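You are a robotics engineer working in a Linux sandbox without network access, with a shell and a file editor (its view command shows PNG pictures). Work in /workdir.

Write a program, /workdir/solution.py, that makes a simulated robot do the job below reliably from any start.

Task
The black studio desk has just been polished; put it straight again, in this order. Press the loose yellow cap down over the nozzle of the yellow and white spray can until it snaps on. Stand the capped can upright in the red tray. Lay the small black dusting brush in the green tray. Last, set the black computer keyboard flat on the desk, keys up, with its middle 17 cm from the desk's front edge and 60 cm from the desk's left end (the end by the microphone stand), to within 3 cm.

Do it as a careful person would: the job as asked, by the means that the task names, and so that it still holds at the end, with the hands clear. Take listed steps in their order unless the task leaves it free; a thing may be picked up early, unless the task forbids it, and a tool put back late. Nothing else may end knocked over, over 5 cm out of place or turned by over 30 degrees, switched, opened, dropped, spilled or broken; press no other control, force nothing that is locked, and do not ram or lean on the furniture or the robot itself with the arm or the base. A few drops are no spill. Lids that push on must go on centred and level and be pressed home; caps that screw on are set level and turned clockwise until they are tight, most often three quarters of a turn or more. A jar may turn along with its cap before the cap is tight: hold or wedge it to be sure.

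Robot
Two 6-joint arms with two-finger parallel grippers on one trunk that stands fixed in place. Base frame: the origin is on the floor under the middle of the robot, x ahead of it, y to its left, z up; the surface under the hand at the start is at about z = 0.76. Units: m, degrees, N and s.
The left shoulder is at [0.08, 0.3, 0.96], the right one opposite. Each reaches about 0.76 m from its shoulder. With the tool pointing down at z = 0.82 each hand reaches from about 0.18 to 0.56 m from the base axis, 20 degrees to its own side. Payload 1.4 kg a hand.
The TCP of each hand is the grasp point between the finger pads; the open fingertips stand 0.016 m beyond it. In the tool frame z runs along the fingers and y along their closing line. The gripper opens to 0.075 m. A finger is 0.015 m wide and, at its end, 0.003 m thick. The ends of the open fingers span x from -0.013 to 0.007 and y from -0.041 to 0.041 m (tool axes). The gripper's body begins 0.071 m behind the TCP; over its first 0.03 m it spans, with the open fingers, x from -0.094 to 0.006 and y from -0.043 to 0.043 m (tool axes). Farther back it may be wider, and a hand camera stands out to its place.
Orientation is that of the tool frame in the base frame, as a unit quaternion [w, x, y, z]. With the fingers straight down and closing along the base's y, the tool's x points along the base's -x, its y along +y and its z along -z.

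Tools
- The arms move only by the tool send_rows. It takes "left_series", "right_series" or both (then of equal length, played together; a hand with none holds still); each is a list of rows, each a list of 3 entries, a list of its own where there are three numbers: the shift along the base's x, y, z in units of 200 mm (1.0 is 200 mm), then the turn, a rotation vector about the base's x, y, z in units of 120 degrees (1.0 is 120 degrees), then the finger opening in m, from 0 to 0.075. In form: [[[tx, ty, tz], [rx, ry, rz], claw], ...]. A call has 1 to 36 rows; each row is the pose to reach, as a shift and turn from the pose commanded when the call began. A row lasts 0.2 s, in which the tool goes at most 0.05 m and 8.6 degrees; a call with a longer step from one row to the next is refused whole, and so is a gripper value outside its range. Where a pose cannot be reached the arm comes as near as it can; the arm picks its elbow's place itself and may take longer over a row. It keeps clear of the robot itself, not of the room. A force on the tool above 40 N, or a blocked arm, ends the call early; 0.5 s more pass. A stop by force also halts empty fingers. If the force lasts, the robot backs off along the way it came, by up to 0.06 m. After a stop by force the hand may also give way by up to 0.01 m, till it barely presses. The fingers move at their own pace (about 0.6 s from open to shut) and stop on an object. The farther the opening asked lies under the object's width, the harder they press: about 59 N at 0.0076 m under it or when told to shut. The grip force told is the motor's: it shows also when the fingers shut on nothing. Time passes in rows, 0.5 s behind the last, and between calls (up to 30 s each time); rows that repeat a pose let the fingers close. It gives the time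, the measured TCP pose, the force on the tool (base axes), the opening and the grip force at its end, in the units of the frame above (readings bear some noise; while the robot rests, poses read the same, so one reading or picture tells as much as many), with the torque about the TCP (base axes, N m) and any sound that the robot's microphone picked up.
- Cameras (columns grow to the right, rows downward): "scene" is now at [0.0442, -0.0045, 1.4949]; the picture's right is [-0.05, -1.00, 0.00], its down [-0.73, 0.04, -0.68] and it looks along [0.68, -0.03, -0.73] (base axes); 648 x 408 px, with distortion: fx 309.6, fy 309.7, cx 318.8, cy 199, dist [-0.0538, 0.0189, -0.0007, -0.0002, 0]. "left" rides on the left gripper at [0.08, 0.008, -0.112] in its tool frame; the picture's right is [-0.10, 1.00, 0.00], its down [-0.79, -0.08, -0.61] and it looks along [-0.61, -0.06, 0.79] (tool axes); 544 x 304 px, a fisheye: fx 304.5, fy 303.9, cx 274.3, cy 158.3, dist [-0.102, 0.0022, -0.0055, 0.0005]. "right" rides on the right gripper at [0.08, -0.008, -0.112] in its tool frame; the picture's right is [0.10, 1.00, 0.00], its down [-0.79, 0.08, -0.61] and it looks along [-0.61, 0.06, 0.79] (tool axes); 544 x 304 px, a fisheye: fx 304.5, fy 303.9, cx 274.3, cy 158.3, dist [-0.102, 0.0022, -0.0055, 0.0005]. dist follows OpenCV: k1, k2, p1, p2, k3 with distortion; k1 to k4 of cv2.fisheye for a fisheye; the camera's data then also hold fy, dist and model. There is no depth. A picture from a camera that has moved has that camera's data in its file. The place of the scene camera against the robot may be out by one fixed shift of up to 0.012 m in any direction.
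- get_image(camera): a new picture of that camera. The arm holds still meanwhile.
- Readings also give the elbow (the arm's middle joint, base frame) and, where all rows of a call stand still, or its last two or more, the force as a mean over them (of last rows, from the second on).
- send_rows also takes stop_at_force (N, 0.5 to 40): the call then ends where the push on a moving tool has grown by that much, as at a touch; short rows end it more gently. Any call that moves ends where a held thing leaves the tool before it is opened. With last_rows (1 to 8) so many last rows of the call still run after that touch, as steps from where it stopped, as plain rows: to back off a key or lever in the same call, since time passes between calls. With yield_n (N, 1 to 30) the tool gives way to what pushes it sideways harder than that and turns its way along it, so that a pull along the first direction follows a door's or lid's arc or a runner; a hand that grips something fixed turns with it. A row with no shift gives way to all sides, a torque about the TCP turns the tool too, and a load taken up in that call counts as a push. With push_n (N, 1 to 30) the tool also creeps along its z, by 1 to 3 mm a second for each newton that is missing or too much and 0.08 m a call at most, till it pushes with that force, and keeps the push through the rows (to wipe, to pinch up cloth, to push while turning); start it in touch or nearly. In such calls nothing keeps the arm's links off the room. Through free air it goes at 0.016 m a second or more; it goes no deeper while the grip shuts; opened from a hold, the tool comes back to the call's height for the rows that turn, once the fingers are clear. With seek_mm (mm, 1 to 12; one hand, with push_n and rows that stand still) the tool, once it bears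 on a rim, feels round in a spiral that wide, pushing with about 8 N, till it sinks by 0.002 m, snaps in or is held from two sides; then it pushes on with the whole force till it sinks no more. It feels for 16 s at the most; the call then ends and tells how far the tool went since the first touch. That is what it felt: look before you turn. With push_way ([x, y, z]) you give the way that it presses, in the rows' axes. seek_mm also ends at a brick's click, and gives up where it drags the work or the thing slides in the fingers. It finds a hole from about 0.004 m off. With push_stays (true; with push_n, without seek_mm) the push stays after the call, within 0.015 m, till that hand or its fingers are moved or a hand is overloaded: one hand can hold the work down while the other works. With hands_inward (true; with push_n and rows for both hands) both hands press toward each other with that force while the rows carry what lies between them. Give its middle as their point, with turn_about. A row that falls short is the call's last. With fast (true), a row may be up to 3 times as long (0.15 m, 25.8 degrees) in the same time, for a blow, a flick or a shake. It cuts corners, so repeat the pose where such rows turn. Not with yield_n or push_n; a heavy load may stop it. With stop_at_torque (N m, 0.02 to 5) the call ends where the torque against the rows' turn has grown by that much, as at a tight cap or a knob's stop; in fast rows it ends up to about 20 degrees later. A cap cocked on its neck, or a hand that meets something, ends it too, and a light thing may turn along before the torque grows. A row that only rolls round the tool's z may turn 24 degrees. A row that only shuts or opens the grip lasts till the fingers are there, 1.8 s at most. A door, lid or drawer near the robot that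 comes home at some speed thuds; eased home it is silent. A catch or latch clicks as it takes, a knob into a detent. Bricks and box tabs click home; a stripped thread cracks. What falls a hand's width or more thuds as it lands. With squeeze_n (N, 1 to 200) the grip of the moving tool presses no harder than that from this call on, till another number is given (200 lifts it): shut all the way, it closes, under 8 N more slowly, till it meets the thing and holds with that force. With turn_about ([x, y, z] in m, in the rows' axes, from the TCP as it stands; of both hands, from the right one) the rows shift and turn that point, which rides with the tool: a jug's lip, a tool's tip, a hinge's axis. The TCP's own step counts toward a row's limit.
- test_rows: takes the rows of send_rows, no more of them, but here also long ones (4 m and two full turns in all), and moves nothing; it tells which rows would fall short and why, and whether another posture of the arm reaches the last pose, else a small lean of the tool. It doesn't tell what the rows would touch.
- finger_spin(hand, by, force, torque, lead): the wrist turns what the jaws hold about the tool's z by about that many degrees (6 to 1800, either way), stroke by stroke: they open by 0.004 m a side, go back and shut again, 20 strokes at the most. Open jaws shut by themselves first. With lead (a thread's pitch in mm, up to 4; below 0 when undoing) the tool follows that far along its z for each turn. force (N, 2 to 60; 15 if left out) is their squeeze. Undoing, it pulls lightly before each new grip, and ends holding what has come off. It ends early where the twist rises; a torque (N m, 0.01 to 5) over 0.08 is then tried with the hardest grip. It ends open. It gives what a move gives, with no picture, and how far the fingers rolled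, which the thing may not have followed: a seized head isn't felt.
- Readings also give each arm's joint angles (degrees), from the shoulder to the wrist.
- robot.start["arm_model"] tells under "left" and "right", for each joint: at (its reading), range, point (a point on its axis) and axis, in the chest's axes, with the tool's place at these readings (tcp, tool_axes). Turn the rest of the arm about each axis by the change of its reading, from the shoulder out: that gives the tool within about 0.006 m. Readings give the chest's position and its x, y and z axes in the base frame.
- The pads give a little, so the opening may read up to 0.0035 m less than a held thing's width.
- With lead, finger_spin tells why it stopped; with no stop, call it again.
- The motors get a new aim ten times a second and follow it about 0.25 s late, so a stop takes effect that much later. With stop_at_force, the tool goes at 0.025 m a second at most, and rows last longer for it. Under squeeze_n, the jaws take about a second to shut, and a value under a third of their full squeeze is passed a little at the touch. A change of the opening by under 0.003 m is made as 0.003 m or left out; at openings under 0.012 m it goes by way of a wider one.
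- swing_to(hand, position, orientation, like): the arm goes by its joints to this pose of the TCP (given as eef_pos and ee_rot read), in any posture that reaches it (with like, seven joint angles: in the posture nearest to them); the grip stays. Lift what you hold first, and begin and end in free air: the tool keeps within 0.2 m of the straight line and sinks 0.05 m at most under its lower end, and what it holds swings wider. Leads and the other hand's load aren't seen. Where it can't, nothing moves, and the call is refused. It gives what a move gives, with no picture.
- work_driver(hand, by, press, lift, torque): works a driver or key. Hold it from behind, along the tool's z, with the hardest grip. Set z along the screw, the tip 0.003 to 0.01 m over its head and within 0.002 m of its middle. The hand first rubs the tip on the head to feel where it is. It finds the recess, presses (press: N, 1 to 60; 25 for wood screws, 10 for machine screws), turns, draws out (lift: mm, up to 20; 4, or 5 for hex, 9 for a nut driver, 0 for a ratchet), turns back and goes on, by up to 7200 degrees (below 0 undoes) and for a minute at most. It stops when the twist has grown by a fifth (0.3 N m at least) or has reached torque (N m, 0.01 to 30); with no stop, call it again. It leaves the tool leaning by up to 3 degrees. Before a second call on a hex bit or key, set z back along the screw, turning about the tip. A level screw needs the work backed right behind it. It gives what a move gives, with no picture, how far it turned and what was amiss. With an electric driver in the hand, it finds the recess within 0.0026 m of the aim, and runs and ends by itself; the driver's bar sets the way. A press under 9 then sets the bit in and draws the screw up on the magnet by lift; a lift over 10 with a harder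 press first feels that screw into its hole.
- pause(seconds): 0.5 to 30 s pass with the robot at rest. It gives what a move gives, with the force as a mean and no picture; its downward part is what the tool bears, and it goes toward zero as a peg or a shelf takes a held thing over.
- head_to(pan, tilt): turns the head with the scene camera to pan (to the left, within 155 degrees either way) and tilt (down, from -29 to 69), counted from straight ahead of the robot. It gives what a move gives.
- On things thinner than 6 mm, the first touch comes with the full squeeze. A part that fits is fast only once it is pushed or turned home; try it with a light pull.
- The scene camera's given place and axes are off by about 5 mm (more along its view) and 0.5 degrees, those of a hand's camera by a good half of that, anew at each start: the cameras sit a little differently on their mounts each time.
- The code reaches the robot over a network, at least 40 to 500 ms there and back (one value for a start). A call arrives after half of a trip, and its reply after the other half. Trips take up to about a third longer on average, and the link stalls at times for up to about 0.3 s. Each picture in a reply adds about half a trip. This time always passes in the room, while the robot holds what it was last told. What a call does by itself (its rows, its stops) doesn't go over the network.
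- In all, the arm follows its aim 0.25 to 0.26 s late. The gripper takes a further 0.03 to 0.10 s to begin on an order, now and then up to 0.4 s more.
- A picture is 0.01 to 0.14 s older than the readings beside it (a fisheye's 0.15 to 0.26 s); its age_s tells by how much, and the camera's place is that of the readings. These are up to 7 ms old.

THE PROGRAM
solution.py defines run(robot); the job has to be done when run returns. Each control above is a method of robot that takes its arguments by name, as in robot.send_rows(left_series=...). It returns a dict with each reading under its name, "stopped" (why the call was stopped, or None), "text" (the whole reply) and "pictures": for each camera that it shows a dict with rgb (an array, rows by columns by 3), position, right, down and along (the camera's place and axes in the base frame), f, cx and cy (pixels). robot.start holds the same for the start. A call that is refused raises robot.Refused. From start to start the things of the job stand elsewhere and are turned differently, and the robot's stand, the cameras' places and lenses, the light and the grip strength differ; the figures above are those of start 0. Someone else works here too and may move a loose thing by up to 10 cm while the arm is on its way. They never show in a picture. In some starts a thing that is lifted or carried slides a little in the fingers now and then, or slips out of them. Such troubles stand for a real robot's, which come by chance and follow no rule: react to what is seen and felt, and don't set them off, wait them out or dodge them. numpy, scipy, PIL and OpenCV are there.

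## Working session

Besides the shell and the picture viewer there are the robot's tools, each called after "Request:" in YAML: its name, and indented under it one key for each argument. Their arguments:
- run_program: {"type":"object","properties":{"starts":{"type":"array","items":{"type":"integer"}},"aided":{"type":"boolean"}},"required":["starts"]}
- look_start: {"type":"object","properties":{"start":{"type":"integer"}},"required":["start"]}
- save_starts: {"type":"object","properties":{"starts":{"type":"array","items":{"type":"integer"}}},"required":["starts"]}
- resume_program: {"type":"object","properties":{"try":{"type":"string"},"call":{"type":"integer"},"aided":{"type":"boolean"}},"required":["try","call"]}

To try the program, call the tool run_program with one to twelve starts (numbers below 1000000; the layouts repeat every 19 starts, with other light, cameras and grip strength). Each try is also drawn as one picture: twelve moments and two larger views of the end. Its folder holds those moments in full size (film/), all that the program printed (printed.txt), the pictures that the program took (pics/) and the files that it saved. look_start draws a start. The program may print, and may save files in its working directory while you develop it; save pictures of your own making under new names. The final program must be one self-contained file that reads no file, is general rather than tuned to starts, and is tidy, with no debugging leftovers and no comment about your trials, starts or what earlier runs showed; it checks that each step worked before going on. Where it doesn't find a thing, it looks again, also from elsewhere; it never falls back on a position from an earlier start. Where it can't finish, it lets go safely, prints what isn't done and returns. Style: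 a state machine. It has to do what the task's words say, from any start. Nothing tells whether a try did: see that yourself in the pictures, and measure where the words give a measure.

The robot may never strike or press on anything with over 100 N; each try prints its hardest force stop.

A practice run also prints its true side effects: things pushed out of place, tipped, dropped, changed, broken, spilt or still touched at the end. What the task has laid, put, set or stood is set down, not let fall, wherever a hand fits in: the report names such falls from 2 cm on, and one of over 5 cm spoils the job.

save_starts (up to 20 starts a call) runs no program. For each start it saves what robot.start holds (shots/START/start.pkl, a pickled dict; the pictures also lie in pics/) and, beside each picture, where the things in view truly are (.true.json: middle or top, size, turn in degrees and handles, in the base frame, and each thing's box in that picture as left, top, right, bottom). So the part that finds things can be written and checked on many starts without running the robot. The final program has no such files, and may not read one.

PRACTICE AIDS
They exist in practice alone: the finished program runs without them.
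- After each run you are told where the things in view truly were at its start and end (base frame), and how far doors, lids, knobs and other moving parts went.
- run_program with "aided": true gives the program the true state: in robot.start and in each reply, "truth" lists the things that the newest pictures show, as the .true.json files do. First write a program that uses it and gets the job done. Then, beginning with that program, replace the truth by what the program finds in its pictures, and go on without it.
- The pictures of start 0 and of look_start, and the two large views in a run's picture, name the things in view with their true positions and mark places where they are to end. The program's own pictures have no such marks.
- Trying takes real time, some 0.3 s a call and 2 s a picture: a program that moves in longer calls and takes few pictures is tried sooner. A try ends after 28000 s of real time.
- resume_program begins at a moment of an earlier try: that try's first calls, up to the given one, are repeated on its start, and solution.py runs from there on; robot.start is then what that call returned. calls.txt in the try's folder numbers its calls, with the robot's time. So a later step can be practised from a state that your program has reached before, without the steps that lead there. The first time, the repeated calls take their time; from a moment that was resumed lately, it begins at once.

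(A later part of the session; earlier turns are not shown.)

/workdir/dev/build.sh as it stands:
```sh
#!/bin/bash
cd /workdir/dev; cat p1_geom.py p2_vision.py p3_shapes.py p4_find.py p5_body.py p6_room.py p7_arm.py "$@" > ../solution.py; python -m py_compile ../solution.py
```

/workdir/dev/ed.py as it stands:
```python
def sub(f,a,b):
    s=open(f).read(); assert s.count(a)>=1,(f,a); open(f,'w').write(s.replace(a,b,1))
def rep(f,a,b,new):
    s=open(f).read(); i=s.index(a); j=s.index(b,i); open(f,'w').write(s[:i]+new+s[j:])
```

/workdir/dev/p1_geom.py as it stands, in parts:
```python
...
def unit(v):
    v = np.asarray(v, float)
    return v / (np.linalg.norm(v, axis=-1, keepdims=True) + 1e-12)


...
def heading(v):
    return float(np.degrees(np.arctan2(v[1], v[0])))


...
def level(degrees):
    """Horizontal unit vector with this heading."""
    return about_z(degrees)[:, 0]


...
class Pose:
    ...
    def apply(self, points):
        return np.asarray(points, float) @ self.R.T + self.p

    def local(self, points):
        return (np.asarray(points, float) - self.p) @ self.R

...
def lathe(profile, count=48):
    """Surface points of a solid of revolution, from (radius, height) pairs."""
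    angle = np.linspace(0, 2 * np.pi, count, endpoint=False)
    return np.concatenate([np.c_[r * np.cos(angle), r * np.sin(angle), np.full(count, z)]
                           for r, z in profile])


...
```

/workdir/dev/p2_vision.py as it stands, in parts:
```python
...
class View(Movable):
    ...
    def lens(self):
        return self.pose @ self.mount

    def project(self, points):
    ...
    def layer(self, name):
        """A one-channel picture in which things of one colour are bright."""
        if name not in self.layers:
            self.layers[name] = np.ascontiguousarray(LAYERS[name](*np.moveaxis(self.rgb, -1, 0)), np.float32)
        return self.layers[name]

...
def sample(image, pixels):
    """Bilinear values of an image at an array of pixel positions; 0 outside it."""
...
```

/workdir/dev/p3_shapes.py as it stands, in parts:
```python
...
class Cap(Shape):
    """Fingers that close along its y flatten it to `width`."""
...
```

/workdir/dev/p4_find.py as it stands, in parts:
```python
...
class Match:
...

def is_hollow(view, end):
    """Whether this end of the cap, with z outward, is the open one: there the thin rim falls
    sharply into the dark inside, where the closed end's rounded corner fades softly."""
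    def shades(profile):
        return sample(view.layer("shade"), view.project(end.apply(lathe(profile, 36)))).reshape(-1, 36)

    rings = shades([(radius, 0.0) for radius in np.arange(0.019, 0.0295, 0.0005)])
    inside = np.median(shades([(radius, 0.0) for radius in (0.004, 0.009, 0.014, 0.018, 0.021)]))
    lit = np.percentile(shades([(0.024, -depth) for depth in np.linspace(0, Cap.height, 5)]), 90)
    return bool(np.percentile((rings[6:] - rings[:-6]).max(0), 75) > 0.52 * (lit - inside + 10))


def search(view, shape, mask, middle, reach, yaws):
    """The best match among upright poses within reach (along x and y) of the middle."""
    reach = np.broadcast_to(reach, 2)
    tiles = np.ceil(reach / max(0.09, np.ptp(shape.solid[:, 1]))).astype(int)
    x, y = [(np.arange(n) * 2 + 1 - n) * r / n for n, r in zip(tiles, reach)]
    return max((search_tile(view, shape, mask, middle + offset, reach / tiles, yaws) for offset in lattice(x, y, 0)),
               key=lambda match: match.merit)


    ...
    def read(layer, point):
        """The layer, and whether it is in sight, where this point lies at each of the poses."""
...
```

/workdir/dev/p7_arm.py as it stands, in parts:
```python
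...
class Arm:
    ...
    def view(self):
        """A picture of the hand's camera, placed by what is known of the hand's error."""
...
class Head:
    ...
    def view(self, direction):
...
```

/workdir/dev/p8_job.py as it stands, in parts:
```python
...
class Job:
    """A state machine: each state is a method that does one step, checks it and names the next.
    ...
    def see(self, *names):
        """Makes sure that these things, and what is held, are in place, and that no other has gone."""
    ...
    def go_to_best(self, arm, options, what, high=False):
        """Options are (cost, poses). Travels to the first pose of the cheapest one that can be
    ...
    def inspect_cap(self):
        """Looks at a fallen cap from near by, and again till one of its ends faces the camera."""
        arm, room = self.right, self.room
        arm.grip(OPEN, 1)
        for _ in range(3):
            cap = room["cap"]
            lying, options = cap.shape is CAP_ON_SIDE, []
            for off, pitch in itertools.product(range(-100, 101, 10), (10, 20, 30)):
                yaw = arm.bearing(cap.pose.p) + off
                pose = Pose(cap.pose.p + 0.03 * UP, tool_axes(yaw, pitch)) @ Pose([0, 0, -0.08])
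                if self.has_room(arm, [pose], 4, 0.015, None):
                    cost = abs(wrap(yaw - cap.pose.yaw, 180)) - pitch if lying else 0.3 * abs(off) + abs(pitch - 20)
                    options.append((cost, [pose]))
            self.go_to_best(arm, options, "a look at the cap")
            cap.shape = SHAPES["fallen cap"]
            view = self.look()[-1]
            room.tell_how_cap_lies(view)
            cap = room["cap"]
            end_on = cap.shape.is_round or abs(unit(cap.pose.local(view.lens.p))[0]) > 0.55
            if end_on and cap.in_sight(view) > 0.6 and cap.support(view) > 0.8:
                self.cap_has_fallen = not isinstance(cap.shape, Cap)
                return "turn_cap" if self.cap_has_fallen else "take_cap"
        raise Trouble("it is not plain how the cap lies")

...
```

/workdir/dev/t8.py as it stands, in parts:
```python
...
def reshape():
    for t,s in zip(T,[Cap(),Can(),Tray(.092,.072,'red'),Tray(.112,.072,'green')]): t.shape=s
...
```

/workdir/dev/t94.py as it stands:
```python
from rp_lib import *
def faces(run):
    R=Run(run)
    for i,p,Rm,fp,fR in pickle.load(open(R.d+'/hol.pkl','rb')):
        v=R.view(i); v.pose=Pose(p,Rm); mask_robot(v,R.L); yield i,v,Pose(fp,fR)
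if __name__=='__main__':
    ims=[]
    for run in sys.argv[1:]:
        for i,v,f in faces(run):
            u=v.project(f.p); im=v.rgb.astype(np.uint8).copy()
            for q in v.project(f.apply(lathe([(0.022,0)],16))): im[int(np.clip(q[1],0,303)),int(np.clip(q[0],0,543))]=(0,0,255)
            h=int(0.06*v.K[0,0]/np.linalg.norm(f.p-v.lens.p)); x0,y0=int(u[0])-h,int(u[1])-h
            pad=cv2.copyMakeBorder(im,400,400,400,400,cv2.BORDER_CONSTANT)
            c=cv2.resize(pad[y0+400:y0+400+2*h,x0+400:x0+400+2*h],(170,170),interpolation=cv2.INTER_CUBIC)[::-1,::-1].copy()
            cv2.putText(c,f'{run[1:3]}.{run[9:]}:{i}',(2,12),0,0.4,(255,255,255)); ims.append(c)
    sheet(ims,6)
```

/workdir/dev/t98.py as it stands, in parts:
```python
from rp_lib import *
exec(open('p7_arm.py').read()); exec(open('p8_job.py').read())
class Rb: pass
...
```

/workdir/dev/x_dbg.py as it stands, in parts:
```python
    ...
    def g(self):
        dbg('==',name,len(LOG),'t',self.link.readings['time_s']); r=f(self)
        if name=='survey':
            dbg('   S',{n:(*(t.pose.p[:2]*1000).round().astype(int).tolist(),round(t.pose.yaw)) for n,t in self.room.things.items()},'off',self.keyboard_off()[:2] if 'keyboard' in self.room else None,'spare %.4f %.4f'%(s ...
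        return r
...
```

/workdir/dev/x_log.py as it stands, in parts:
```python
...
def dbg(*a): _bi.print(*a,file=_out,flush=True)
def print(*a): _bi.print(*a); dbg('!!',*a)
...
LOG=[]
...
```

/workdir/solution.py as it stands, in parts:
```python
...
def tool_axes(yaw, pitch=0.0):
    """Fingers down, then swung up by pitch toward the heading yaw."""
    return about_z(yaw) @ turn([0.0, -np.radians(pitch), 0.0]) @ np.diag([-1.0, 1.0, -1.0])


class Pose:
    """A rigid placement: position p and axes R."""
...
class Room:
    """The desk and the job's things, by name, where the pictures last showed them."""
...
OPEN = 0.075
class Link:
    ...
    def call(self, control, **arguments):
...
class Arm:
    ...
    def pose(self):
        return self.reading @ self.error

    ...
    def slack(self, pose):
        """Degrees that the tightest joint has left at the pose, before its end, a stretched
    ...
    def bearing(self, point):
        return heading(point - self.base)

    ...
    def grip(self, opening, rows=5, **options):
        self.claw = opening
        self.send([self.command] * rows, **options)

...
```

Request:
run_program:
  starts: [0,22,31]

```text
start 0: the program ran to its end; ended at 332 s after 232 calls; force stops 0; side effects: none; picture: runs/044_start0/film.png
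truly, at the start (base frame, m): furniture polish can middle [0.547, -0.022, 0.857], turned 81.0 degrees; reject tray top [0.53, -0.13, 0.763], turned -90.0 degrees; dusting brush middle [0.413, -0.145, 0.777], turned -149.0 degrees; tested tray top [0.48, -0.25, 0.763], turned 0.0 degrees; computer keyboard middle [0.418, 0.46, 0.768], turned -91.0 degrees; studio desk middle [0.71, -0.522, 0.384], turned -90.0 degrees; keypad five key middle [0.406, 0.297, 0.784], slid to -0.0 (shut 0.0, open 0.004); keypad two key middle [0.387, 0.297, 0.784], slid to -0.0 (shut 0.0, open 0.004); keypad six key middle [0.405, 0.278, 0.784], slid to -0.0 (shut 0.0, open 0.004); keypad four key middle [0.406, 0.315, 0.784], slid to -0.0 (shut 0.0, open 0.004); keypad three key middle [0.387, 0.278, 0.784], slid to -0.0 (shut 0.0, open 0.004); keypad one key middle [0.387, 0.315, 0.784], slid to -0.0 (shut 0.0, open 0.004); keypad eight key middle [0.424, 0.296, 0.784], slid to -0.0 (shut 0.0, open 0.004); keypad zero key middle [0.368, 0.306, 0.784], slid to -0.0 (shut 0.0, open 0.004); keypad nine key middle [0.424, 0.278, 0.784], slid to -0.0 (shut 0.0, open 0.004); keypad seven key middle [0.425, 0.315, 0.784], slid to -0.0 (shut 0.0, open 0.004)
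truly, at the end (base frame, m): furniture polish can middle [0.355, -0.243, 0.857], turned 59.0 degrees; reject tray top [0.53, -0.13, 0.763], turned -90.0 degrees; dusting brush middle [0.413, -0.145, 0.777], turned -149.0 degrees; tested tray top [0.48, -0.25, 0.763], turned 0.0 degrees; computer keyboard middle [0.418, 0.46, 0.768], turned -91.0 degrees; studio desk middle [0.71, -0.522, 0.384], turned -90.0 degrees; microfiber cloth middle [0.418, -0.452, 0.763], its own corners [[0.308, -0.359, 0.763], [0.324, -0.556, 0.763], [0.521, -0.541, 0.766], [0.506, -0.345, 0.763]], 100% lying open; metronome weight middle [0.56, -0.525, 0.902], slid to 0.04 (shut 0.0, open 0.075); metronome rod middle [0.56, -0.525, 0.877], turned to 0.0 degrees (shut 0.0, open 22.0); metronome middle [0.599, -0.525, 0.86], turned -90.0 degrees; tested tray middle [0.48, -0.25, 0.772], turned 0.0 degrees; space bar middle [0.372, 0.542, 0.784], slid to -0.0 (shut 0.0, open 0.004); alt key middle [0.373, 0.613, 0.784], slid to -0.0 (shut 0.0, open 0.004); right alt key middle [0.371, 0.472, 0.784], slid to -0.0 (shut 0.0, open 0.004); system key middle [0.373, 0.636, 0.784], slid to -0.0 (shut 0.0, open 0.004); function key middle [0.37, 0.449, 0.784], slid to -0.0 (shut 0.0, open 0.004)
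truly, parts that move: keypad five key slides from 0 (shut) to 4 (open) mm: -0 at the start, -0 to -0 on the way, -0 at the end; keypad two key slides from 0 (shut) to 4 (open) mm: -0 at the start, -0 to -0 on the way, -0 at the end; keypad six key slides from 0 (shut) to 4 (open) mm: -0 at the start, -0 to -0 on the way, -0 at the end; keypad four key slides from 0 (shut) to 4 (open) mm: -0 at the start, -0 to -0 on the way, -0 at the end; keypad three key slides from 0 (shut) to 4 (open) mm: -0 at the start, -0 to -0 on the way, -0 at the end; keypad one key slides from 0 (shut) to 4 (open) mm: -0 at the start, -0 to -0 on the way, -0 at the end; keypad eight key slides from 0 (shut) to 4 (open) mm: -0 at the start, -0 to -0 on the way, -0 at the end; keypad zero key slides from 0 (shut) to 4 (open) mm: -0 at the start, -0 to -0 on the way, -0 at the end
Not done: cap not pressed on; can not in the red tray; brush not in the green tray; keyboard not in its place

start 22: the program ran to its end; ended at 566 s after 317 calls; force stops 0; side effects: none; picture: runs/044_start22/film.png
truly, at the start (base frame, m): furniture polish can middle [0.544, -0.053, 0.857], turned 57.0 degrees; reject tray top [0.58, -0.18, 0.763], turned -90.0 degrees; dusting brush middle [0.394, -0.326, 0.777], turned -93.0 degrees; tested tray top [0.53, -0.3, 0.763], turned 0.0 degrees; computer keyboard middle [0.483, 0.425, 0.768], turned -91.0 degrees; studio desk middle [0.76, -0.572, 0.384], turned -90.0 degrees; right key middle [0.434, 0.304, 0.784], slid to -0.0 (shut 0.0, open 0.004); down key middle [0.434, 0.323, 0.784], slid to -0.0 (shut 0.0, open 0.004); keypad zero key middle [0.433, 0.271, 0.784], slid to -0.0 (shut 0.0, open 0.004); left key middle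 [0.434, 0.342, 0.784], slid to -0.0 (shut 0.0, open 0.004); keypad one key middle [0.452, 0.28, 0.784], slid to -0.0 (shut 0.0, open 0.004); up key middle [0.453, 0.323, 0.784], slid to -0.0 (shut 0.0, open 0.004); keypad two key middle [0.452, 0.262, 0.784], slid to -0.0 (shut 0.0, open 0.004); keypad period key middle [0.433, 0.243, 0.784], slid to -0.0 (shut 0.0, open 0.004); right control key middle [0.435, 0.367, 0.784], slid to -0.0 (shut 0.0, open 0.004); keypad four key middle [0.471, 0.28, 0.784], slid to -0.0 (shut 0.0, open 0.004)
truly, at the end (base frame, m): furniture polish can middle [0.456, -0.204, 0.858], turned 44.0 degrees; reject tray top [0.58, -0.18, 0.763], turned -90.0 degrees; dusting brush middle [0.394, -0.326, 0.777], turned -93.0 degrees; tested tray top [0.53, -0.3, 0.763], turned 0.0 degrees; computer keyboard middle [0.483, 0.425, 0.768], turned -91.0 degrees; studio desk middle [0.76, -0.572, 0.384], turned -90.0 degrees; microfiber cloth middle [0.468, -0.502, 0.763], its own corners [[0.358, -0.409, 0.763], [0.374, -0.606, 0.763], [0.571, -0.591, 0.766], [0.556, -0.395, 0.763]], 100% lying open; metronome weight middle [0.61, -0.575, 0.902], slid to 0.04 (shut 0.0, open 0.075); metronome rod middle [0.61, -0.575, 0.877], turned to 0.0 degrees (shut 0.0, open 22.0); tested tray middle [0.53, -0.3, 0.772], turned 0.0 degrees; metronome middle [0.649, -0.575, 0.86], turned -90.0 degrees; wireless mouse middle [0.67, -0.35, 0.779], turned -90.0 degrees; alt key middle [0.438, 0.578, 0.784], slid to -0.0 (shut 0.0, open 0.004); system key middle [0.438, 0.601, 0.784], slid to -0.0 (shut 0.0, open 0.004); space bar middle [0.437, 0.507, 0.784], slid to -0.0 (shut 0.0, open 0.004); reject tray middle [0.58, -0.18, 0.772], turned -90.0 degrees
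truly, parts that move: right key slides from 0 (shut) to 4 (open) mm: -0 at the start, -0 to -0 on the way, -0 at the end; down key slides from 0 (shut) to 4 (open) mm: -0 at the start, -0 to -0 on the way, -0 at the end; keypad zero key slides from 0 (shut) to 4 (open) mm: -0 at the start, -0 to -0 on the way, -0 at the end; left key slides from 0 (shut) to 4 (open) mm: -0 at the start, -0 to -0 on the way, -0 at the end; keypad one key slides from 0 (shut) to 4 (open) mm: -0 at the start, -0 to -0 on the way, -0 at the end; up key slides from 0 (shut) to 4 (open) mm: -0 at the start, -0 to -0 on the way, -0 at the end; keypad two key slides from 0 (shut) to 4 (open) mm: -0 at the start, -0 to -0 on the way, -0 at the end; keypad period key slides from 0 (shut) to 4 (open) mm: -0 at the start, -0 to -0 on the way, -0 at the end
Not done: cap not pressed on; can not in the red tray; brush not in the green tray; keyboard not in its place

start 31: the program ran to its end; ended at 499 s after 344 calls; force stops 0; side effects: none; picture: runs/044_start31/film.png
truly, at the start (base frame, m): furniture polish can middle [0.503, 0.024, 0.857], turned -138.0 degrees; reject tray top [0.53, -0.13, 0.763], turned -90.0 degrees; dusting brush middle [0.382, -0.099, 0.777], turned -132.0 degrees; tested tray top [0.48, -0.25, 0.763], turned 0.0 degrees; computer keyboard middle [0.369, 0.373, 0.768], turned -91.0 degrees; studio desk middle [0.71, -0.522, 0.384], turned -90.0 degrees; insert key middle [0.395, 0.288, 0.784], slid to -0.0 (shut 0.0, open 0.004); backspace key middle [0.396, 0.321, 0.784], slid to -0.0 (shut 0.0, open 0.004); backslash key middle [0.377, 0.317, 0.784], slid to -0.0 (shut 0.0, open 0.004); f twelve key middle [0.42, 0.312, 0.784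], slid to -0.0 (shut 0.0, open 0.004); delete key middle [0.376, 0.289, 0.784], slid to -0.0 (shut 0.0, open 0.004); print key middle [0.42, 0.288, 0.784], slid to -0.0 (shut 0.0, open 0.004); home key middle [0.395, 0.27, 0.784], slid to -0.0 (shut 0.0, open 0.004); f eleven key middle [0.42, 0.33, 0.784], slid to -0.0 (shut 0.0, open 0.004); end key middle [0.376, 0.27, 0.784], slid to -0.0 (shut 0.0, open 0.004); scroll key middle [0.42, 0.269, 0.784], slid to -0.0 (shut 0.0, open 0.004)
truly, at the end (base frame, m): furniture polish can middle [0.427, -0.145, 0.857], turned -151.0 degrees; reject tray top [0.53, -0.13, 0.763], turned -90.0 degrees; dusting brush middle [0.382, -0.099, 0.777], turned -132.0 degrees; tested tray top [0.48, -0.25, 0.763], turned 0.0 degrees; computer keyboard middle [0.369, 0.373, 0.768], turned -91.0 degrees; studio desk middle [0.71, -0.522, 0.384], turned -90.0 degrees; microfiber cloth middle [0.418, -0.452, 0.763], its own corners [[0.308, -0.359, 0.763], [0.324, -0.556, 0.763], [0.521, -0.541, 0.766], [0.506, -0.345, 0.763]], 100% lying open; metronome weight middle [0.56, -0.525, 0.902], slid to 0.04 (shut 0.0, open 0.075); metronome rod middle [0.56, -0.525, 0.877], turned to 0.0 degrees (shut 0.0, open 22.0); metronome middle [0.599, -0.525, 0.86], turned -90.0 degrees; tested tray middle [0.48, -0.25, 0.772], turned 0.0 degrees; control key middle [0.324, 0.572, 0.784], slid to -0.0 (shut 0.0, open 0.004); system key middle [0.324, 0.549, 0.784], slid to -0.0 (shut 0.0, open 0.004); alt key middle [0.324, 0.526, 0.784], slid to -0.0 (shut 0.0, open 0.004); shift key middle [0.343, 0.563, 0.784], slid to -0.0 (shut 0.0, open 0.004); space bar middle [0.323, 0.455, 0.784], slid to -0.0 (shut 0.0, open 0.004)
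truly, parts that move: insert key slides from 0 (shut) to 4 (open) mm: -0 at the start, -0 to -0 on the way, -0 at the end; backspace key slides from 0 (shut) to 4 (open) mm: -0 at the start, -0 to -0 on the way, -0 at the end; backslash key slides from 0 (shut) to 4 (open) mm: -0 at the start, -0 to -0 on the way, -0 at the end; f twelve key slides from 0 (shut) to 4 (open) mm: -0 at the start, -0 to -0 on the way, -0 at the end; delete key slides from 0 (shut) to 4 (open) mm: -0 at the start, -0 to -0 on the way, -0 at the end; print key slides from 0 (shut) to 4 (open) mm: -0 at the start, -0 to -0 on the way, -0 at the end; home key slides from 0 (shut) to 4 (open) mm: -0 at the start, -0 to -0 on the way, -0 at the end; f eleven key slides from 0 (shut) to 4 (open) mm: -0 at the start, -0 to -0 on the way, -0 at the end
Not done: cap not pressed on; can not in the red tray; brush not in the green tray; keyboard not in its place
```

```bash
cd /workdir/runs; for s in 0 22 31; do grep -E '^(== (turn|fetch|finish|back)|!!|HOW|   \*\*)' 044_start$s/log.txt | sed 's/ t [0-9.]*//' | cut -c1-100 | tr '\n' ';' | cut -c1-1500; echo; done; cd ../dev; python t94.py 044_start0 044_start22 044_start31 043_start14; cat > t101.py <<'EOF'
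from t94 import *
def score(view,end):
    def shades(profile): return sample(view.layer("shade"), view.project(end.apply(lathe(profile, 36)))).reshape(-1, 36)
    rings = shades([(radius, 0.0) for radius in np.arange(0.019, 0.0295, 0.0005)])
    inside = np.median(shades([(radius, 0.0) for radius in (0.004, 0.009, 0.014, 0.018, 0.021)]))
    lit = np.percentile(shades([(0.024, -depth) for depth in np.linspace(0, Cap.height, 5)]), 90)
    return np.percentile((rings[6:] - rings[:-6]).max(0), 75)/(lit - inside + 10)
for run in sys.argv[1:]: print(run,' '.join('%d:%.2f@%.0f'%(i,score(v,f),np.degrees(np.arccos(unit(f.local(v.lens.p))[2]))) for i,v,f in faces(run)))
EOF
python t101.py 044_start0 044_start22 044_start31 043_start14
```

```text
== fetch_can 16;HOW 62 TurnedCap True [406.  -4. 760.] 171 [1.   0.99];== turn_cap 63;HOW 100 TurnedCap False [420.   9. 760.] 128 [1. 1.];HOW 104 TurnedCap False [422.  14. 760.] -52 [1. 1.];== turn_cap 105;HOW 145 TurnedCap True [393.  23. 760.] 174 [1.   0.99];== turn_cap 146;HOW 186 TurnedCap False [396.  38. 760.] -50 [1.   0.95];HOW 190 TurnedCap False [395.  39. 760.] -49 [1. 1.];== turn_cap 191;HOW 230 Cap True [374.  56. 760.] -164 [1.   0.95];== finish 231;!! Not done: cap not pressed on; can not in the red tray; brush not in the green tray; keyboard not ;

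== fetch_can 16;HOW 60 TurnedCap True [449. -49. 760.] 170 [1. 1.];== turn_cap 61;HOW 99 TurnedCap False [451. -40. 760.] 119 [1. 1.];HOW 103 TurnedCap False [451. -40. 760.] -61 [1. 1.];== turn_cap 104;HOW 144 TurnedCap True [411.   5. 760.] -166 [1. 1.];== turn_cap 145;HOW 185 TurnedCap False [422.  -4. 760.] -54 [1.   0.94];HOW 189 TurnedCap False [423.  -2. 760.] 124 [1.   0.86];== turn_cap 190;HOW 231 TurnedCap True [448. -15. 760.] 170 [1. 1.];== turn_cap 232;HOW 269 TurnedCap False [446. -27. 760.] -57 [1.   0.96];HOW 273 TurnedCap False [441. -23. 760.] -58 [1.   0.94];== turn_cap 274;HOW 315 Cap True [424.   4. 760.] -170 [1.   0.99];!! Not done: cap not pressed on; can not in the red tray; brush not in the green tray; keyboard not ;

== fetch_can 16;HOW 60 TurnedCap True [407.  -1. 760.] 172 [1.   0.96];== turn_cap 61;HOW 101 TurnedCap False [359. -18. 760.] 128 [1. 1.];HOW 105 TurnedCap False [356. -23. 760.] -51 [1. 1.];== turn_cap 106;HOW 141 TurnedCap True [337.  51. 760.] -161 [1. 1.];== turn_cap 142;HOW 181 TurnedCap False [363.  -6. 760.] -51 [1.   0.96];HOW 185 TurnedCap False [362.  -9. 760.] 130 [1.   0.88];== turn_cap 186;HOW 227 TurnedCap True [368.  -4. 760.] 176 [1. 1.];== turn_cap 228;HOW 266 TurnedCap False [350. -22. 760.] -53 [1.   0.94];HOW 270 TurnedCap False [350. -22. 760.] 125 [1.   0.86];== turn_cap 271;HOW 309 TurnedCap True [370.  -1. 760.] 176 [1. 1.];== turn_cap 310;!! Not done: cap not pressed on; can not in the red tray; brush not in the green tray; keyboard not ;

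044_start0 62:0.11@49 100:0.01@95 104:0.73@43 145:1.16@46 186:0.05@94 190:0.34@44 230:0.12@50
044_start22 60:0.28@47 99:0.11@92 103:0.27@43 144:1.28@48 185:0.05@93 189:0.31@44 231:1.30@47 269:0.06@94 273:0.27@40 315:0.13@48
044_start31 60:0.12@47 101:0.04@94 105:0.28@42 141:1.16@47 181:0.04@94 185:0.30@43 227:1.42@47 266:0.03@93 270:0.19@42 309:1.24@47
043_start14 60:0.16@46 149:0.58@73 153:0.66@62 157:0.79@63 168:0.39@74 172:0.79@54 184:0.46@73 188:0.80@54 228:0.12@48
```

View /workdir/pics/a.png

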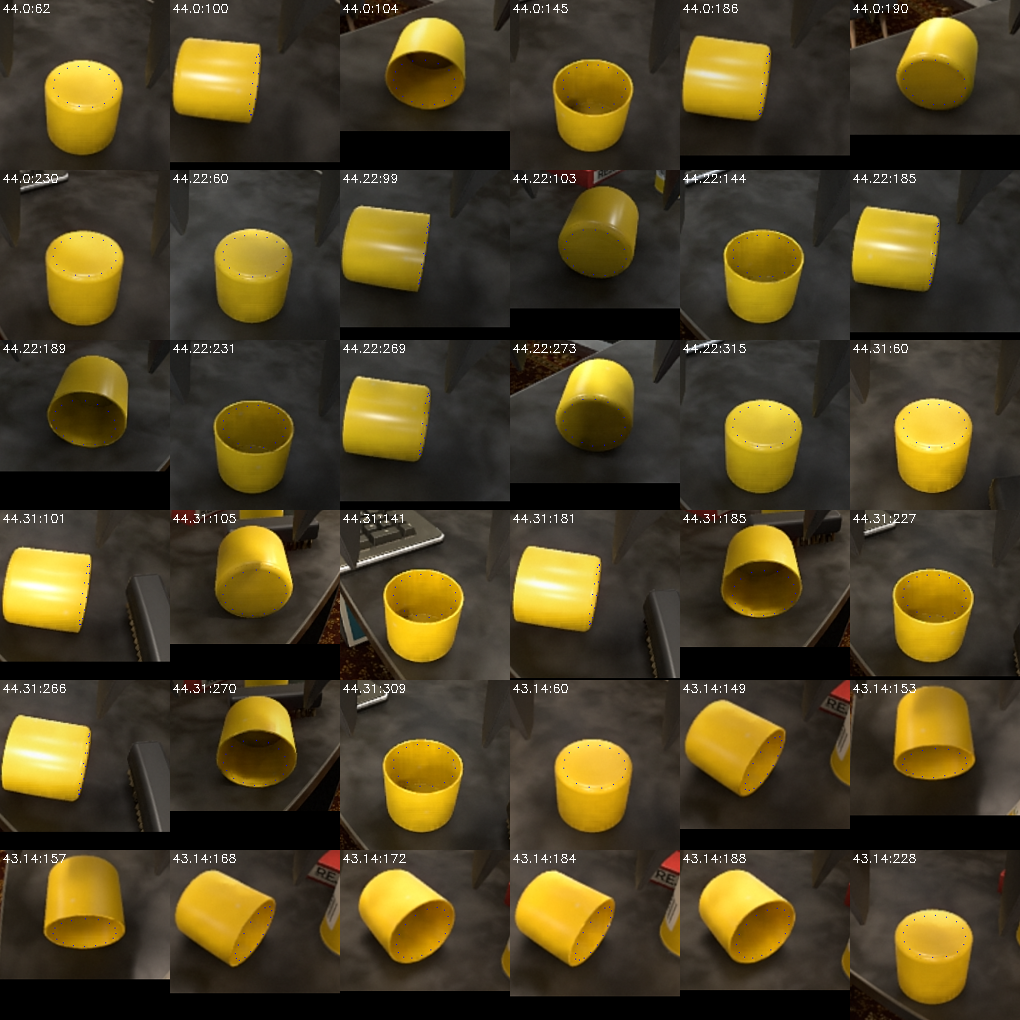

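```bash
cd /workdir/dev; cat > t101.py <<'EOF'
from t94 import *
OPENS={'042_start0':[70],'042_start5':[69,111,197],'044_start0':[104,145],'044_start22':[144,189,231],'044_start31':[141,185,227,270,309],'043_start14':[153,157,172,188]}
D=[]
for run,op in OPENS.items():
    for i,v,f in faces(run):
        a=np.degrees(np.arccos(unit(f.local(v.lens.p))[2]))
        if a<64 and not (run=='042_start5' and i>290): D.append((i in op,f.R[2,2]>.5,v,f))
def score(view,end,base,c,half,pc):
    ang=heading(end.local(view.lens.p))+np.linspace(-half,half,15)
    pts=np.arange(0.018,0.0375,0.0005)[:,None,None]*np.array([level(a) for a in ang])
    s=sample(view.layer('shade'),view.project(end.apply(pts)))
    return np.percentile((s[base:]-s[:-base]).max(0)/(np.ptp(s,axis=0)+c),pc)
for base,c,half,pc in itertools.product((2,3,4),(0,10,1000),(35,55),(50,)):
    out=''
    for top in (False,True):
        o=[score(v,f,base,c,half,pc) for y,t,v,f in D if y and t==top]; n=[score(v,f,base,c,half,pc) for y,t,v,f in D if not y and t==top]
        k=1000 if c==1000 else 1
        out+=' | open %.2f-%.2f closed %.2f-%.2f'%(k*min(o),k*max(o),k*min(n),k*max(n))
    print(base,c,half,pc,out)
EOF
python t101.py
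```

```text
2 0 35 50  | open 0.35-0.58 closed 0.18-0.27 | open 0.51-0.66 closed 0.10-0.25
2 0 55 50  | open 0.35-0.49 closed 0.17-0.21 | open 0.46-0.60 closed 0.05-0.12
2 10 35 50  | open 0.28-0.50 closed 0.14-0.19 | open 0.40-0.55 closed 0.06-0.17
2 10 55 50  | open 0.28-0.44 closed 0.13-0.17 | open 0.37-0.51 closed 0.03-0.08
2 1000 35 50  | open 12.63-43.27 closed 5.38-12.29 | open 17.89-30.33 closed 1.46-5.21
2 1000 55 50  | open 12.78-39.73 closed 5.24-10.94 | open 16.76-29.77 closed 1.42-2.92
3 0 35 50  | open 0.50-0.73 closed 0.26-0.35 | open 0.70-0.85 closed 0.14-0.30
3 0 55 50  | open 0.50-0.67 closed 0.24-0.30 | open 0.65-0.79 closed 0.07-0.17
3 10 35 50  | open 0.40-0.62 closed 0.21-0.27 | open 0.56-0.70 closed 0.08-0.21
3 10 55 50  | open 0.39-0.60 closed 0.18-0.25 | open 0.50-0.65 closed 0.05-0.11
3 1000 35 50  | open 18.37-59.39 closed 7.76-17.68 | open 24.16-38.33 closed 2.07-6.29
3 1000 55 50  | open 18.37-56.67 closed 7.57-16.25 | open 22.09-38.41 closed 1.49-3.58
4 0 35 50  | open 0.65-0.85 closed 0.33-0.42 | open 0.85-0.95 closed 0.17-0.33
4 0 55 50  | open 0.62-0.79 closed 0.30-0.37 | open 0.78-0.88 closed 0.08-0.19
4 10 35 50  | open 0.52-0.75 closed 0.27-0.34 | open 0.66-0.79 closed 0.10-0.23
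4 10 55 50  | open 0.50-0.72 closed 0.23-0.31 | open 0.60-0.72 closed 0.05-0.13
4 1000 35 50  | open 23.75-69.56 closed 9.36-23.47 | open 28.07-41.99 closed 2.54-7.05
4 1000 55 50  | open 23.75-67.76 closed 9.37-21.37 | open 27.11-41.31 closed 1.67-3.98
```

```bash
cd /workdir/dev && cat > e_tmp.py <<'EOF'
from ed import *
rep('p4_find.py','def is_hollow','def search(view,','''def is_hollow(view, end):
    """Whether this end of the cap, with z outward, is the open one. Where it borders on the flank,
    the thin rim falls sharply into the dark inside, while the closed end's corner fades softly."""
    ways = np.array([level(heading(end.local(view.lens.p)) + off) for off in np.linspace(-55, 55, 15)])
    spokes = np.arange(0.018, 0.0375, 0.0005)[:, None, None] * ways
    shades = sample(view.layer("shade"), view.project(end.apply(spokes)))
    return bool(np.median((shades[3:] - shades[:-3]).max(0) / (np.ptp(shades, axis=0) + 3)) > 0.37)


''')
sub('p8_job.py','[0]) > 0.55\n','[0]) > 0.5\n')
EOF
python e_tmp.py; cat >> t101.py <<'EOF'
print([y==is_hollow(v,f) for y,t,v,f in D].count(False),len(D))
EOF
python t101.py | tail -1
cat > x_cap.py <<'EOF'


HOL=[]; FORCE=[True]
_ih=is_hollow
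def is_hollow(view, face):
    HOL.append((len(LOG)-1,view.pose.p,view.pose.R,face.p,face.R)); _pk.dump(HOL,open('hol.pkl','wb'))
    r=_ih(view,face); dbg('HOLLOW',r)
    return r or FORCE[0]
_thc=Room.tell_how_cap_lies
def _th(self,view):
    _thc(self,view); c=self['cap']; dbg('HOW',len(LOG)-1,type(c.shape).__name__,c.shape.is_round,(c.pose.p*1000).round(),round(c.pose.yaw),np.round(c.seen[view],2))
Room.tell_how_cap_lies=_th
_bc=Job.bring_cap
def _drop(self):
    FORCE[0]=False
    if self.visits['bring_cap']==1:
        arm=self.right; rng=np.random.default_rng(int(abs(self.room['can'].pose.p[1])*1e5))
        p=self.room['desk'].pose.apply([0.12,-0.86,0.11])
        goals=[(rng.random(),[Pose(p,tool_axes(arm.bearing(p)+off,pitch))]) for off in (-85,-60,60,85) for pitch in (-30,-20,75)]
        self.cap_has_fallen=True
        self.go_to_best(arm,[g for g in goals if arm.slack(g[1][0])>3],'drop'); self.cap_has_fallen=False
        arm.grip(OPEN,4); self.link.call('pause',seconds=2); arm.grip(0.0,5)
        self.see()
    return _bc(self)
Job.bring_cap=_drop
EOF
./build.sh p8_job.py x_log.py x_dbg.py x_cap.py && (cd /tmp && python -c "exec(open('/workdir/solution.py').read()); print('loads')")
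```

```text
0 33
loads
```

Request:
run_program:
  starts: [31,22,8,16]

```text
start 31: the program ran to its end; ended at 471 s after 374 calls; force stops 0; side effects: none; picture: runs/045_start31/film.png
truly, at the start (base frame, m): furniture polish can middle [0.503, 0.024, 0.857], turned -138.0 degrees; reject tray top [0.53, -0.13, 0.763], turned -90.0 degrees; dusting brush middle [0.382, -0.099, 0.777], turned -132.0 degrees; tested tray top [0.48, -0.25, 0.763], turned 0.0 degrees; computer keyboard middle [0.369, 0.373, 0.768], turned -91.0 degrees; studio desk middle [0.71, -0.522, 0.384], turned -90.0 degrees; insert key middle [0.395, 0.288, 0.784], slid to -0.0 (shut 0.0, open 0.004); backspace key middle [0.396, 0.321, 0.784], slid to -0.0 (shut 0.0, open 0.004); backslash key middle [0.377, 0.317, 0.784], slid to -0.0 (shut 0.0, open 0.004); f twelve key middle [0.42, 0.312, 0.784], slid to -0.0 (shut 0.0, open 0.004); delete key middle [0.376, 0.289, 0.784], slid to -0.0 (shut 0.0, open 0.004); print key middle [0.42, 0.288, 0.784], slid to -0.0 (shut 0.0, open 0.004); home key middle [0.395, 0.27, 0.784], slid to -0.0 (shut 0.0, open 0.004); f eleven key middle [0.42, 0.33, 0.784], slid to -0.0 (shut 0.0, open 0.004); end key middle [0.376, 0.27, 0.784], slid to -0.0 (shut 0.0, open 0.004); scroll key middle [0.42, 0.269, 0.784], slid to -0.0 (shut 0.0, open 0.004)
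truly, at the end (base frame, m): furniture polish can middle [0.521, -0.137, 0.86], turned -141.0 degrees; reject tray top [0.53, -0.13, 0.763], turned -90.0 degrees; dusting brush middle [0.48, -0.25, 0.78], turned -180.0 degrees; tested tray top [0.48, -0.25, 0.763], turned 0.0 degrees; computer keyboard middle [0.466, 0.304, 0.768], turned -89.0 degrees; studio desk middle [0.71, -0.522, 0.384], turned -90.0 degrees; microfiber cloth middle [0.418, -0.452, 0.763], its own corners [[0.308, -0.359, 0.763], [0.324, -0.556, 0.763], [0.521, -0.541, 0.766], [0.506, -0.345, 0.763]], 100% lying open; metronome weight middle [0.56, -0.525, 0.902], slid to 0.04 (shut 0.0, open 0.075); metronome rod middle [0.56, -0.525, 0.877], turned to 0.0 degrees (shut 0.0, open 22.0); metronome middle [0.599, -0.525, 0.86], turned -90.0 degrees; tested tray middle [0.48, -0.25, 0.772], turned 0.0 degrees; lid middle [0.521, -0.137, 0.953], turned -67.0 degrees; metronome winding key middle [0.61, -0.596, 0.79], turned to 0.0 degrees (shut 0.0, open 360.0); wireless mouse middle [0.62, -0.3, 0.779], turned -90.0 degrees; control key middle [0.416, 0.502, 0.784], slid to -0.0 (shut 0.0, open 0.004); system key middle [0.416, 0.479, 0.784], slid to -0.0 (shut 0.0, open 0.004)
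truly, parts that move: insert key slides from 0 (shut) to 4 (open) mm: -0 at the start, -0 to -0 on the way, -0 at the end; backspace key slides from 0 (shut) to 4 (open) mm: -0 at the start, -0 to -0 on the way, -0 at the end; backslash key slides from 0 (shut) to 4 (open) mm: -0 at the start, -0 to -0 on the way, -0 at the end; f twelve key slides from 0 (shut) to 4 (open) mm: -0 at the start, -0 to -0 on the way, -0 at the end; delete key slides from 0 (shut) to 4 (open) mm: -0 at the start, -0 to -0 on the way, -0 at the end; print key slides from 0 (shut) to 4 (open) mm: -0 at the start, -0 to -0 on the way, -0 at the end; home key slides from 0 (shut) to 4 (open) mm: -0 at the start, -0 to -0 on the way, -0 at the end; f eleven key slides from 0 (shut) to 4 (open) mm: -0 at the start, -0 to -0 on the way, -0 at the end
bring_cap: the cap has slipped out
The desk is put straight.

start 22: the program ran to its end; ended at 513 s after 338 calls; force stops 0; side effects: none; picture: runs/045_start22/film.png
truly, at the start (base frame, m): furniture polish can middle [0.544, -0.053, 0.857], turned 57.0 degrees; reject tray top [0.58, -0.18, 0.763], turned -90.0 degrees; dusting brush middle [0.394, -0.326, 0.777], turned -93.0 degrees; tested tray top [0.53, -0.3, 0.763], turned 0.0 degrees; computer keyboard middle [0.483, 0.425, 0.768], turned -91.0 degrees; studio desk middle [0.76, -0.572, 0.384], turned -90.0 degrees; right key middle [0.434, 0.304, 0.784], slid to -0.0 (shut 0.0, open 0.004); down key middle [0.434, 0.323, 0.784], slid to -0.0 (shut 0.0, open 0.004); keypad zero key middle [0.433, 0.271, 0.784], slid to -0.0 (shut 0.0, open 0.004); left key middle [0.434, 0.342, 0.784], slid to -0.0 (shut 0.0, open 0.004); keypad one key middle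 [0.452, 0.28, 0.784], slid to -0.0 (shut 0.0, open 0.004); up key middle [0.453, 0.323, 0.784], slid to -0.0 (shut 0.0, open 0.004); keypad two key middle [0.452, 0.262, 0.784], slid to -0.0 (shut 0.0, open 0.004); keypad period key middle [0.433, 0.243, 0.784], slid to -0.0 (shut 0.0, open 0.004); right control key middle [0.435, 0.367, 0.784], slid to -0.0 (shut 0.0, open 0.004); keypad four key middle [0.471, 0.28, 0.784], slid to -0.0 (shut 0.0, open 0.004)
truly, at the end (base frame, m): furniture polish can middle [0.582, -0.183, 0.86], turned 57.0 degrees; reject tray top [0.58, -0.18, 0.763], turned -90.0 degrees; dusting brush middle [0.532, -0.298, 0.78], turned 2.0 degrees; tested tray top [0.53, -0.3, 0.763], turned 0.0 degrees; computer keyboard middle [0.522, 0.261, 0.768], turned -90.0 degrees; studio desk middle [0.76, -0.572, 0.384], turned -90.0 degrees; microfiber cloth middle [0.468, -0.502, 0.763], its own corners [[0.358, -0.409, 0.763], [0.374, -0.606, 0.763], [0.571, -0.591, 0.766], [0.556, -0.395, 0.763]], 100% lying open; metronome weight middle [0.61, -0.575, 0.902], slid to 0.04 (shut 0.0, open 0.075); metronome rod middle [0.61, -0.575, 0.877], turned to 0.0 degrees (shut 0.0, open 22.0); tested tray middle [0.53, -0.3, 0.772], turned 0.0 degrees; lid middle [0.582, -0.183, 0.953], turned 13.0 degrees; metronome middle [0.649, -0.575, 0.86], turned -90.0 degrees; wireless mouse middle [0.67, -0.35, 0.779], turned -90.0 degrees; reject tray middle [0.58, -0.18, 0.772], turned -90.0 degrees
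truly, parts that move: right key slides from 0 (shut) to 4 (open) mm: -0 at the start, -0 to -0 on the way, -0 at the end; down key slides from 0 (shut) to 4 (open) mm: -0 at the start, -0 to -0 on the way, -0 at the end; keypad zero key slides from 0 (shut) to 4 (open) mm: -0 at the start, -0 to -0 on the way, -0 at the end; left key slides from 0 (shut) to 4 (open) mm: -0 at the start, -0 to -0 on the way, -0 at the end; keypad one key slides from 0 (shut) to 4 (open) mm: -0 at the start, -0 to -0 on the way, -0 at the end; up key slides from 0 (shut) to 4 (open) mm: -0 at the start, -0 to -0 on the way, -0 at the end; keypad two key slides from 0 (shut) to 4 (open) mm: -0 at the start, -0 to -0 on the way, -0 at the end; keypad period key slides from 0 (shut) to 4 (open) mm: -0 at the start, -0 to -0 on the way, -0 at the end
bring_cap: the cap has slipped out
The desk is put straight.

start 8: the program ran to its end; ended at 433 s after 345 calls; force stops 0; side effects: none; picture: runs/045_start8/film.png
truly, at the start (base frame, m): furniture polish can middle [0.467, -0.065, 0.857], turned 86.0 degrees; reject tray top [0.48, -0.18, 0.763], turned -90.0 degrees; dusting brush middle [0.309, -0.257, 0.777], turned -137.0 degrees; tested tray top [0.43, -0.3, 0.763], turned 0.0 degrees; computer keyboard middle [0.394, 0.339, 0.768], turned -91.0 degrees; studio desk middle [0.66, -0.572, 0.384], turned -90.0 degrees; close bracket key middle [0.402, 0.306, 0.784], slid to -0.0 (shut 0.0, open 0.004); enter key middle [0.383, 0.29, 0.784], slid to -0.0 (shut 0.0, open 0.004); backslash key middle [0.402, 0.283, 0.784], slid to -0.0 (shut 0.0, open 0.004); backspace key middle [0.421, 0.287, 0.784], slid to -0.0 (shut 0.0, open 0.004); quote key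 middle [0.384, 0.32, 0.784], slid to -0.0 (shut 0.0, open 0.004); open bracket key middle [0.402, 0.325, 0.784], slid to -0.0 (shut 0.0, open 0.004); equals key middle [0.421, 0.315, 0.784], slid to -0.0 (shut 0.0, open 0.004); right shift key middle [0.365, 0.295, 0.784], slid to -0.0 (shut 0.0, open 0.004); semicolon key middle [0.384, 0.339, 0.784], slid to -0.0 (shut 0.0, open 0.004); delete key middle [0.401, 0.255, 0.784], slid to -0.0 (shut 0.0, open 0.004)
truly, at the end (base frame, m): furniture polish can middle [0.478, -0.18, 0.86], turned 86.0 degrees; reject tray top [0.48, -0.18, 0.763], turned -90.0 degrees; dusting brush middle [0.431, -0.3, 0.78], turned -180.0 degrees; tested tray top [0.43, -0.3, 0.763], turned 0.0 degrees; computer keyboard middle [0.422, 0.256, 0.768], turned -90.0 degrees; studio desk middle [0.66, -0.572, 0.384], turned -90.0 degrees; metronome weight middle [0.51, -0.575, 0.902], slid to 0.04 (shut 0.0, open 0.075); microfiber cloth middle [0.368, -0.502, 0.763], its own corners [[0.258, -0.409, 0.763], [0.274, -0.606, 0.763], [0.471, -0.591, 0.766], [0.456, -0.395, 0.763]], 100% lying open; metronome rod middle [0.51, -0.575, 0.877], turned to 0.0 degrees (shut 0.0, open 22.0); tested tray middle [0.43, -0.3, 0.772], turned 0.0 degrees; lid middle [0.478, -0.18, 0.953], turned 62.0 degrees; metronome middle [0.549, -0.575, 0.86], turned -90.0 degrees; wireless mouse middle [0.57, -0.35, 0.779], turned -90.0 degrees; metronome winding key middle [0.56, -0.646, 0.79], turned to 0.0 degrees (shut 0.0, open 360.0); reject tray middle [0.48, -0.18, 0.772], turned -90.0 degrees; control key middle [0.374, 0.455, 0.784], slid to -0.0 (shut 0.0, open 0.004)
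truly, parts that move: close bracket key slides from 0 (shut) to 4 (open) mm: -0 at the start, -0 to -0 on the way, -0 at the end; enter key slides from 0 (shut) to 4 (open) mm: -0 at the start, -0 to -0 on the way, -0 at the end; backslash key slides from 0 (shut) to 4 (open) mm: -0 at the start, -0 to -0 on the way, -0 at the end; backspace key slides from 0 (shut) to 4 (open) mm: -0 at the start, -0 to -0 on the way, -0 at the end; quote key slides from 0 (shut) to 4 (open) mm: -0 at the start, -0 to -0 on the way, -0 at the end; open bracket key slides from 0 (shut) to 4 (open) mm: -0 at the start, -0 to -0 on the way, -0 at the end; equals key slides from 0 (shut) to 4 (open) mm: -0 at the start, -0 to -0 on the way, -0 at the end; right shift key slides from 0 (shut) to 4 (open) mm: -0 at the start, -0 to -0 on the way, -0 at the end
bring_cap: the cap has slipped out
The desk is put straight.

start 16: the program ran to its end; ended at 734 s after 520 calls; force stops 0; side effects: none; picture: runs/045_start16/film.png
truly, at the start (base frame, m): furniture polish can middle [0.456, 0.004, 0.857], turned 148.0 degrees; reject tray top [0.48, -0.13, 0.763], turned -90.0 degrees; dusting brush middle [0.368, -0.14, 0.777], turned -173.0 degrees; tested tray top [0.43, -0.25, 0.763], turned 0.0 degrees; computer keyboard middle [0.352, 0.474, 0.768], turned -91.0 degrees; studio desk middle [0.66, -0.522, 0.384], turned -90.0 degrees; keypad star key middle [0.377, 0.291, 0.784], slid to -0.0 (shut 0.0, open 0.004); keypad slash key middle [0.377, 0.31, 0.784], slid to -0.0 (shut 0.0, open 0.004); keypad minus key middle [0.376, 0.273, 0.784], slid to -0.0 (shut 0.0, open 0.004); num key middle [0.377, 0.329, 0.784], slid to -0.0 (shut 0.0, open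 0.004); keypad nine key middle [0.358, 0.292, 0.784], slid to -0.0 (shut 0.0, open 0.004); keypad eight key middle [0.358, 0.31, 0.784], slid to -0.0 (shut 0.0, open 0.004); keypad seven key middle [0.359, 0.329, 0.784], slid to -0.0 (shut 0.0, open 0.004); pause key middle [0.402, 0.352, 0.784], slid to -0.0 (shut 0.0, open 0.004); keypad plus key middle [0.348, 0.273, 0.784], slid to -0.0 (shut 0.0, open 0.004); page up key middle [0.378, 0.352, 0.784], slid to -0.0 (shut 0.0, open 0.004)
truly, at the end (base frame, m): furniture polish can middle [0.484, -0.13, 0.86], turned 169.0 degrees; reject tray top [0.48, -0.13, 0.763], turned -90.0 degrees; dusting brush middle [0.428, -0.252, 0.78], turned -180.0 degrees; tested tray top [0.43, -0.25, 0.763], turned 0.0 degrees; computer keyboard middle [0.403, 0.304, 0.768], turned -93.0 degrees; studio desk middle [0.66, -0.522, 0.384], turned -90.0 degrees; metronome weight middle [0.51, -0.525, 0.902], slid to 0.04 (shut 0.0, open 0.075); metronome rod middle [0.51, -0.525, 0.877], turned to 0.0 degrees (shut 0.0, open 22.0); microfiber cloth middle [0.368, -0.452, 0.763], its own corners [[0.258, -0.359, 0.763], [0.274, -0.556, 0.763], [0.471, -0.541, 0.766], [0.456, -0.345, 0.763]], 100% lying open; metronome middle [0.549, -0.525, 0.86], turned -90.0 degrees; tested tray middle [0.43, -0.25, 0.772], turned 0.0 degrees; metronome winding key middle [0.56, -0.596, 0.79], turned to 0.0 degrees (shut 0.0, open 360.0); lid middle [0.484, -0.13, 0.953], turned 96.0 degrees; control key middle [0.367, 0.505, 0.784], slid to -0.0 (shut 0.0, open 0.004); system key middle [0.366, 0.482, 0.784], slid to -0.0 (shut 0.0, open 0.004); wireless mouse middle [0.57, -0.3, 0.779], turned -90.0 degrees
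truly, parts that move: keypad star key slides from 0 (shut) to 4 (open) mm: -0 at the start, -0 to -0 on the way, -0 at the end; keypad slash key slides from 0 (shut) to 4 (open) mm: -0 at the start, -0 to -0 on the way, -0 at the end; keypad minus key slides from 0 (shut) to 4 (open) mm: -0 at the start, -0 to -0 on the way, -0 at the end; num key slides from 0 (shut) to 4 (open) mm: -0 at the start, -0 to -0 on the way, -0 at the end; keypad nine key slides from 0 (shut) to 4 (open) mm: -0 at the start, -0 to -0 on the way, -0 at the end; keypad eight key slides from 0 (shut) to 4 (open) mm: -0 at the start, -0 to -0 on the way, -0 at the end; keypad seven key slides from 0 (shut) to 4 (open) mm: -0 at the start, -0 to -0 on the way, -0 at the end; pause key slides from 0 (shut) to 4 (open) mm: -0 at the start, -0 to -0 on the way, -0 at the end
bring_cap: the cap has slipped out
take_brush: the brush is not where it should be
take_brush: no clear way to the brush
shift_keyboard: the keyboard does not give way
take_brush: no clear way to the brush
The desk is put straight.
```

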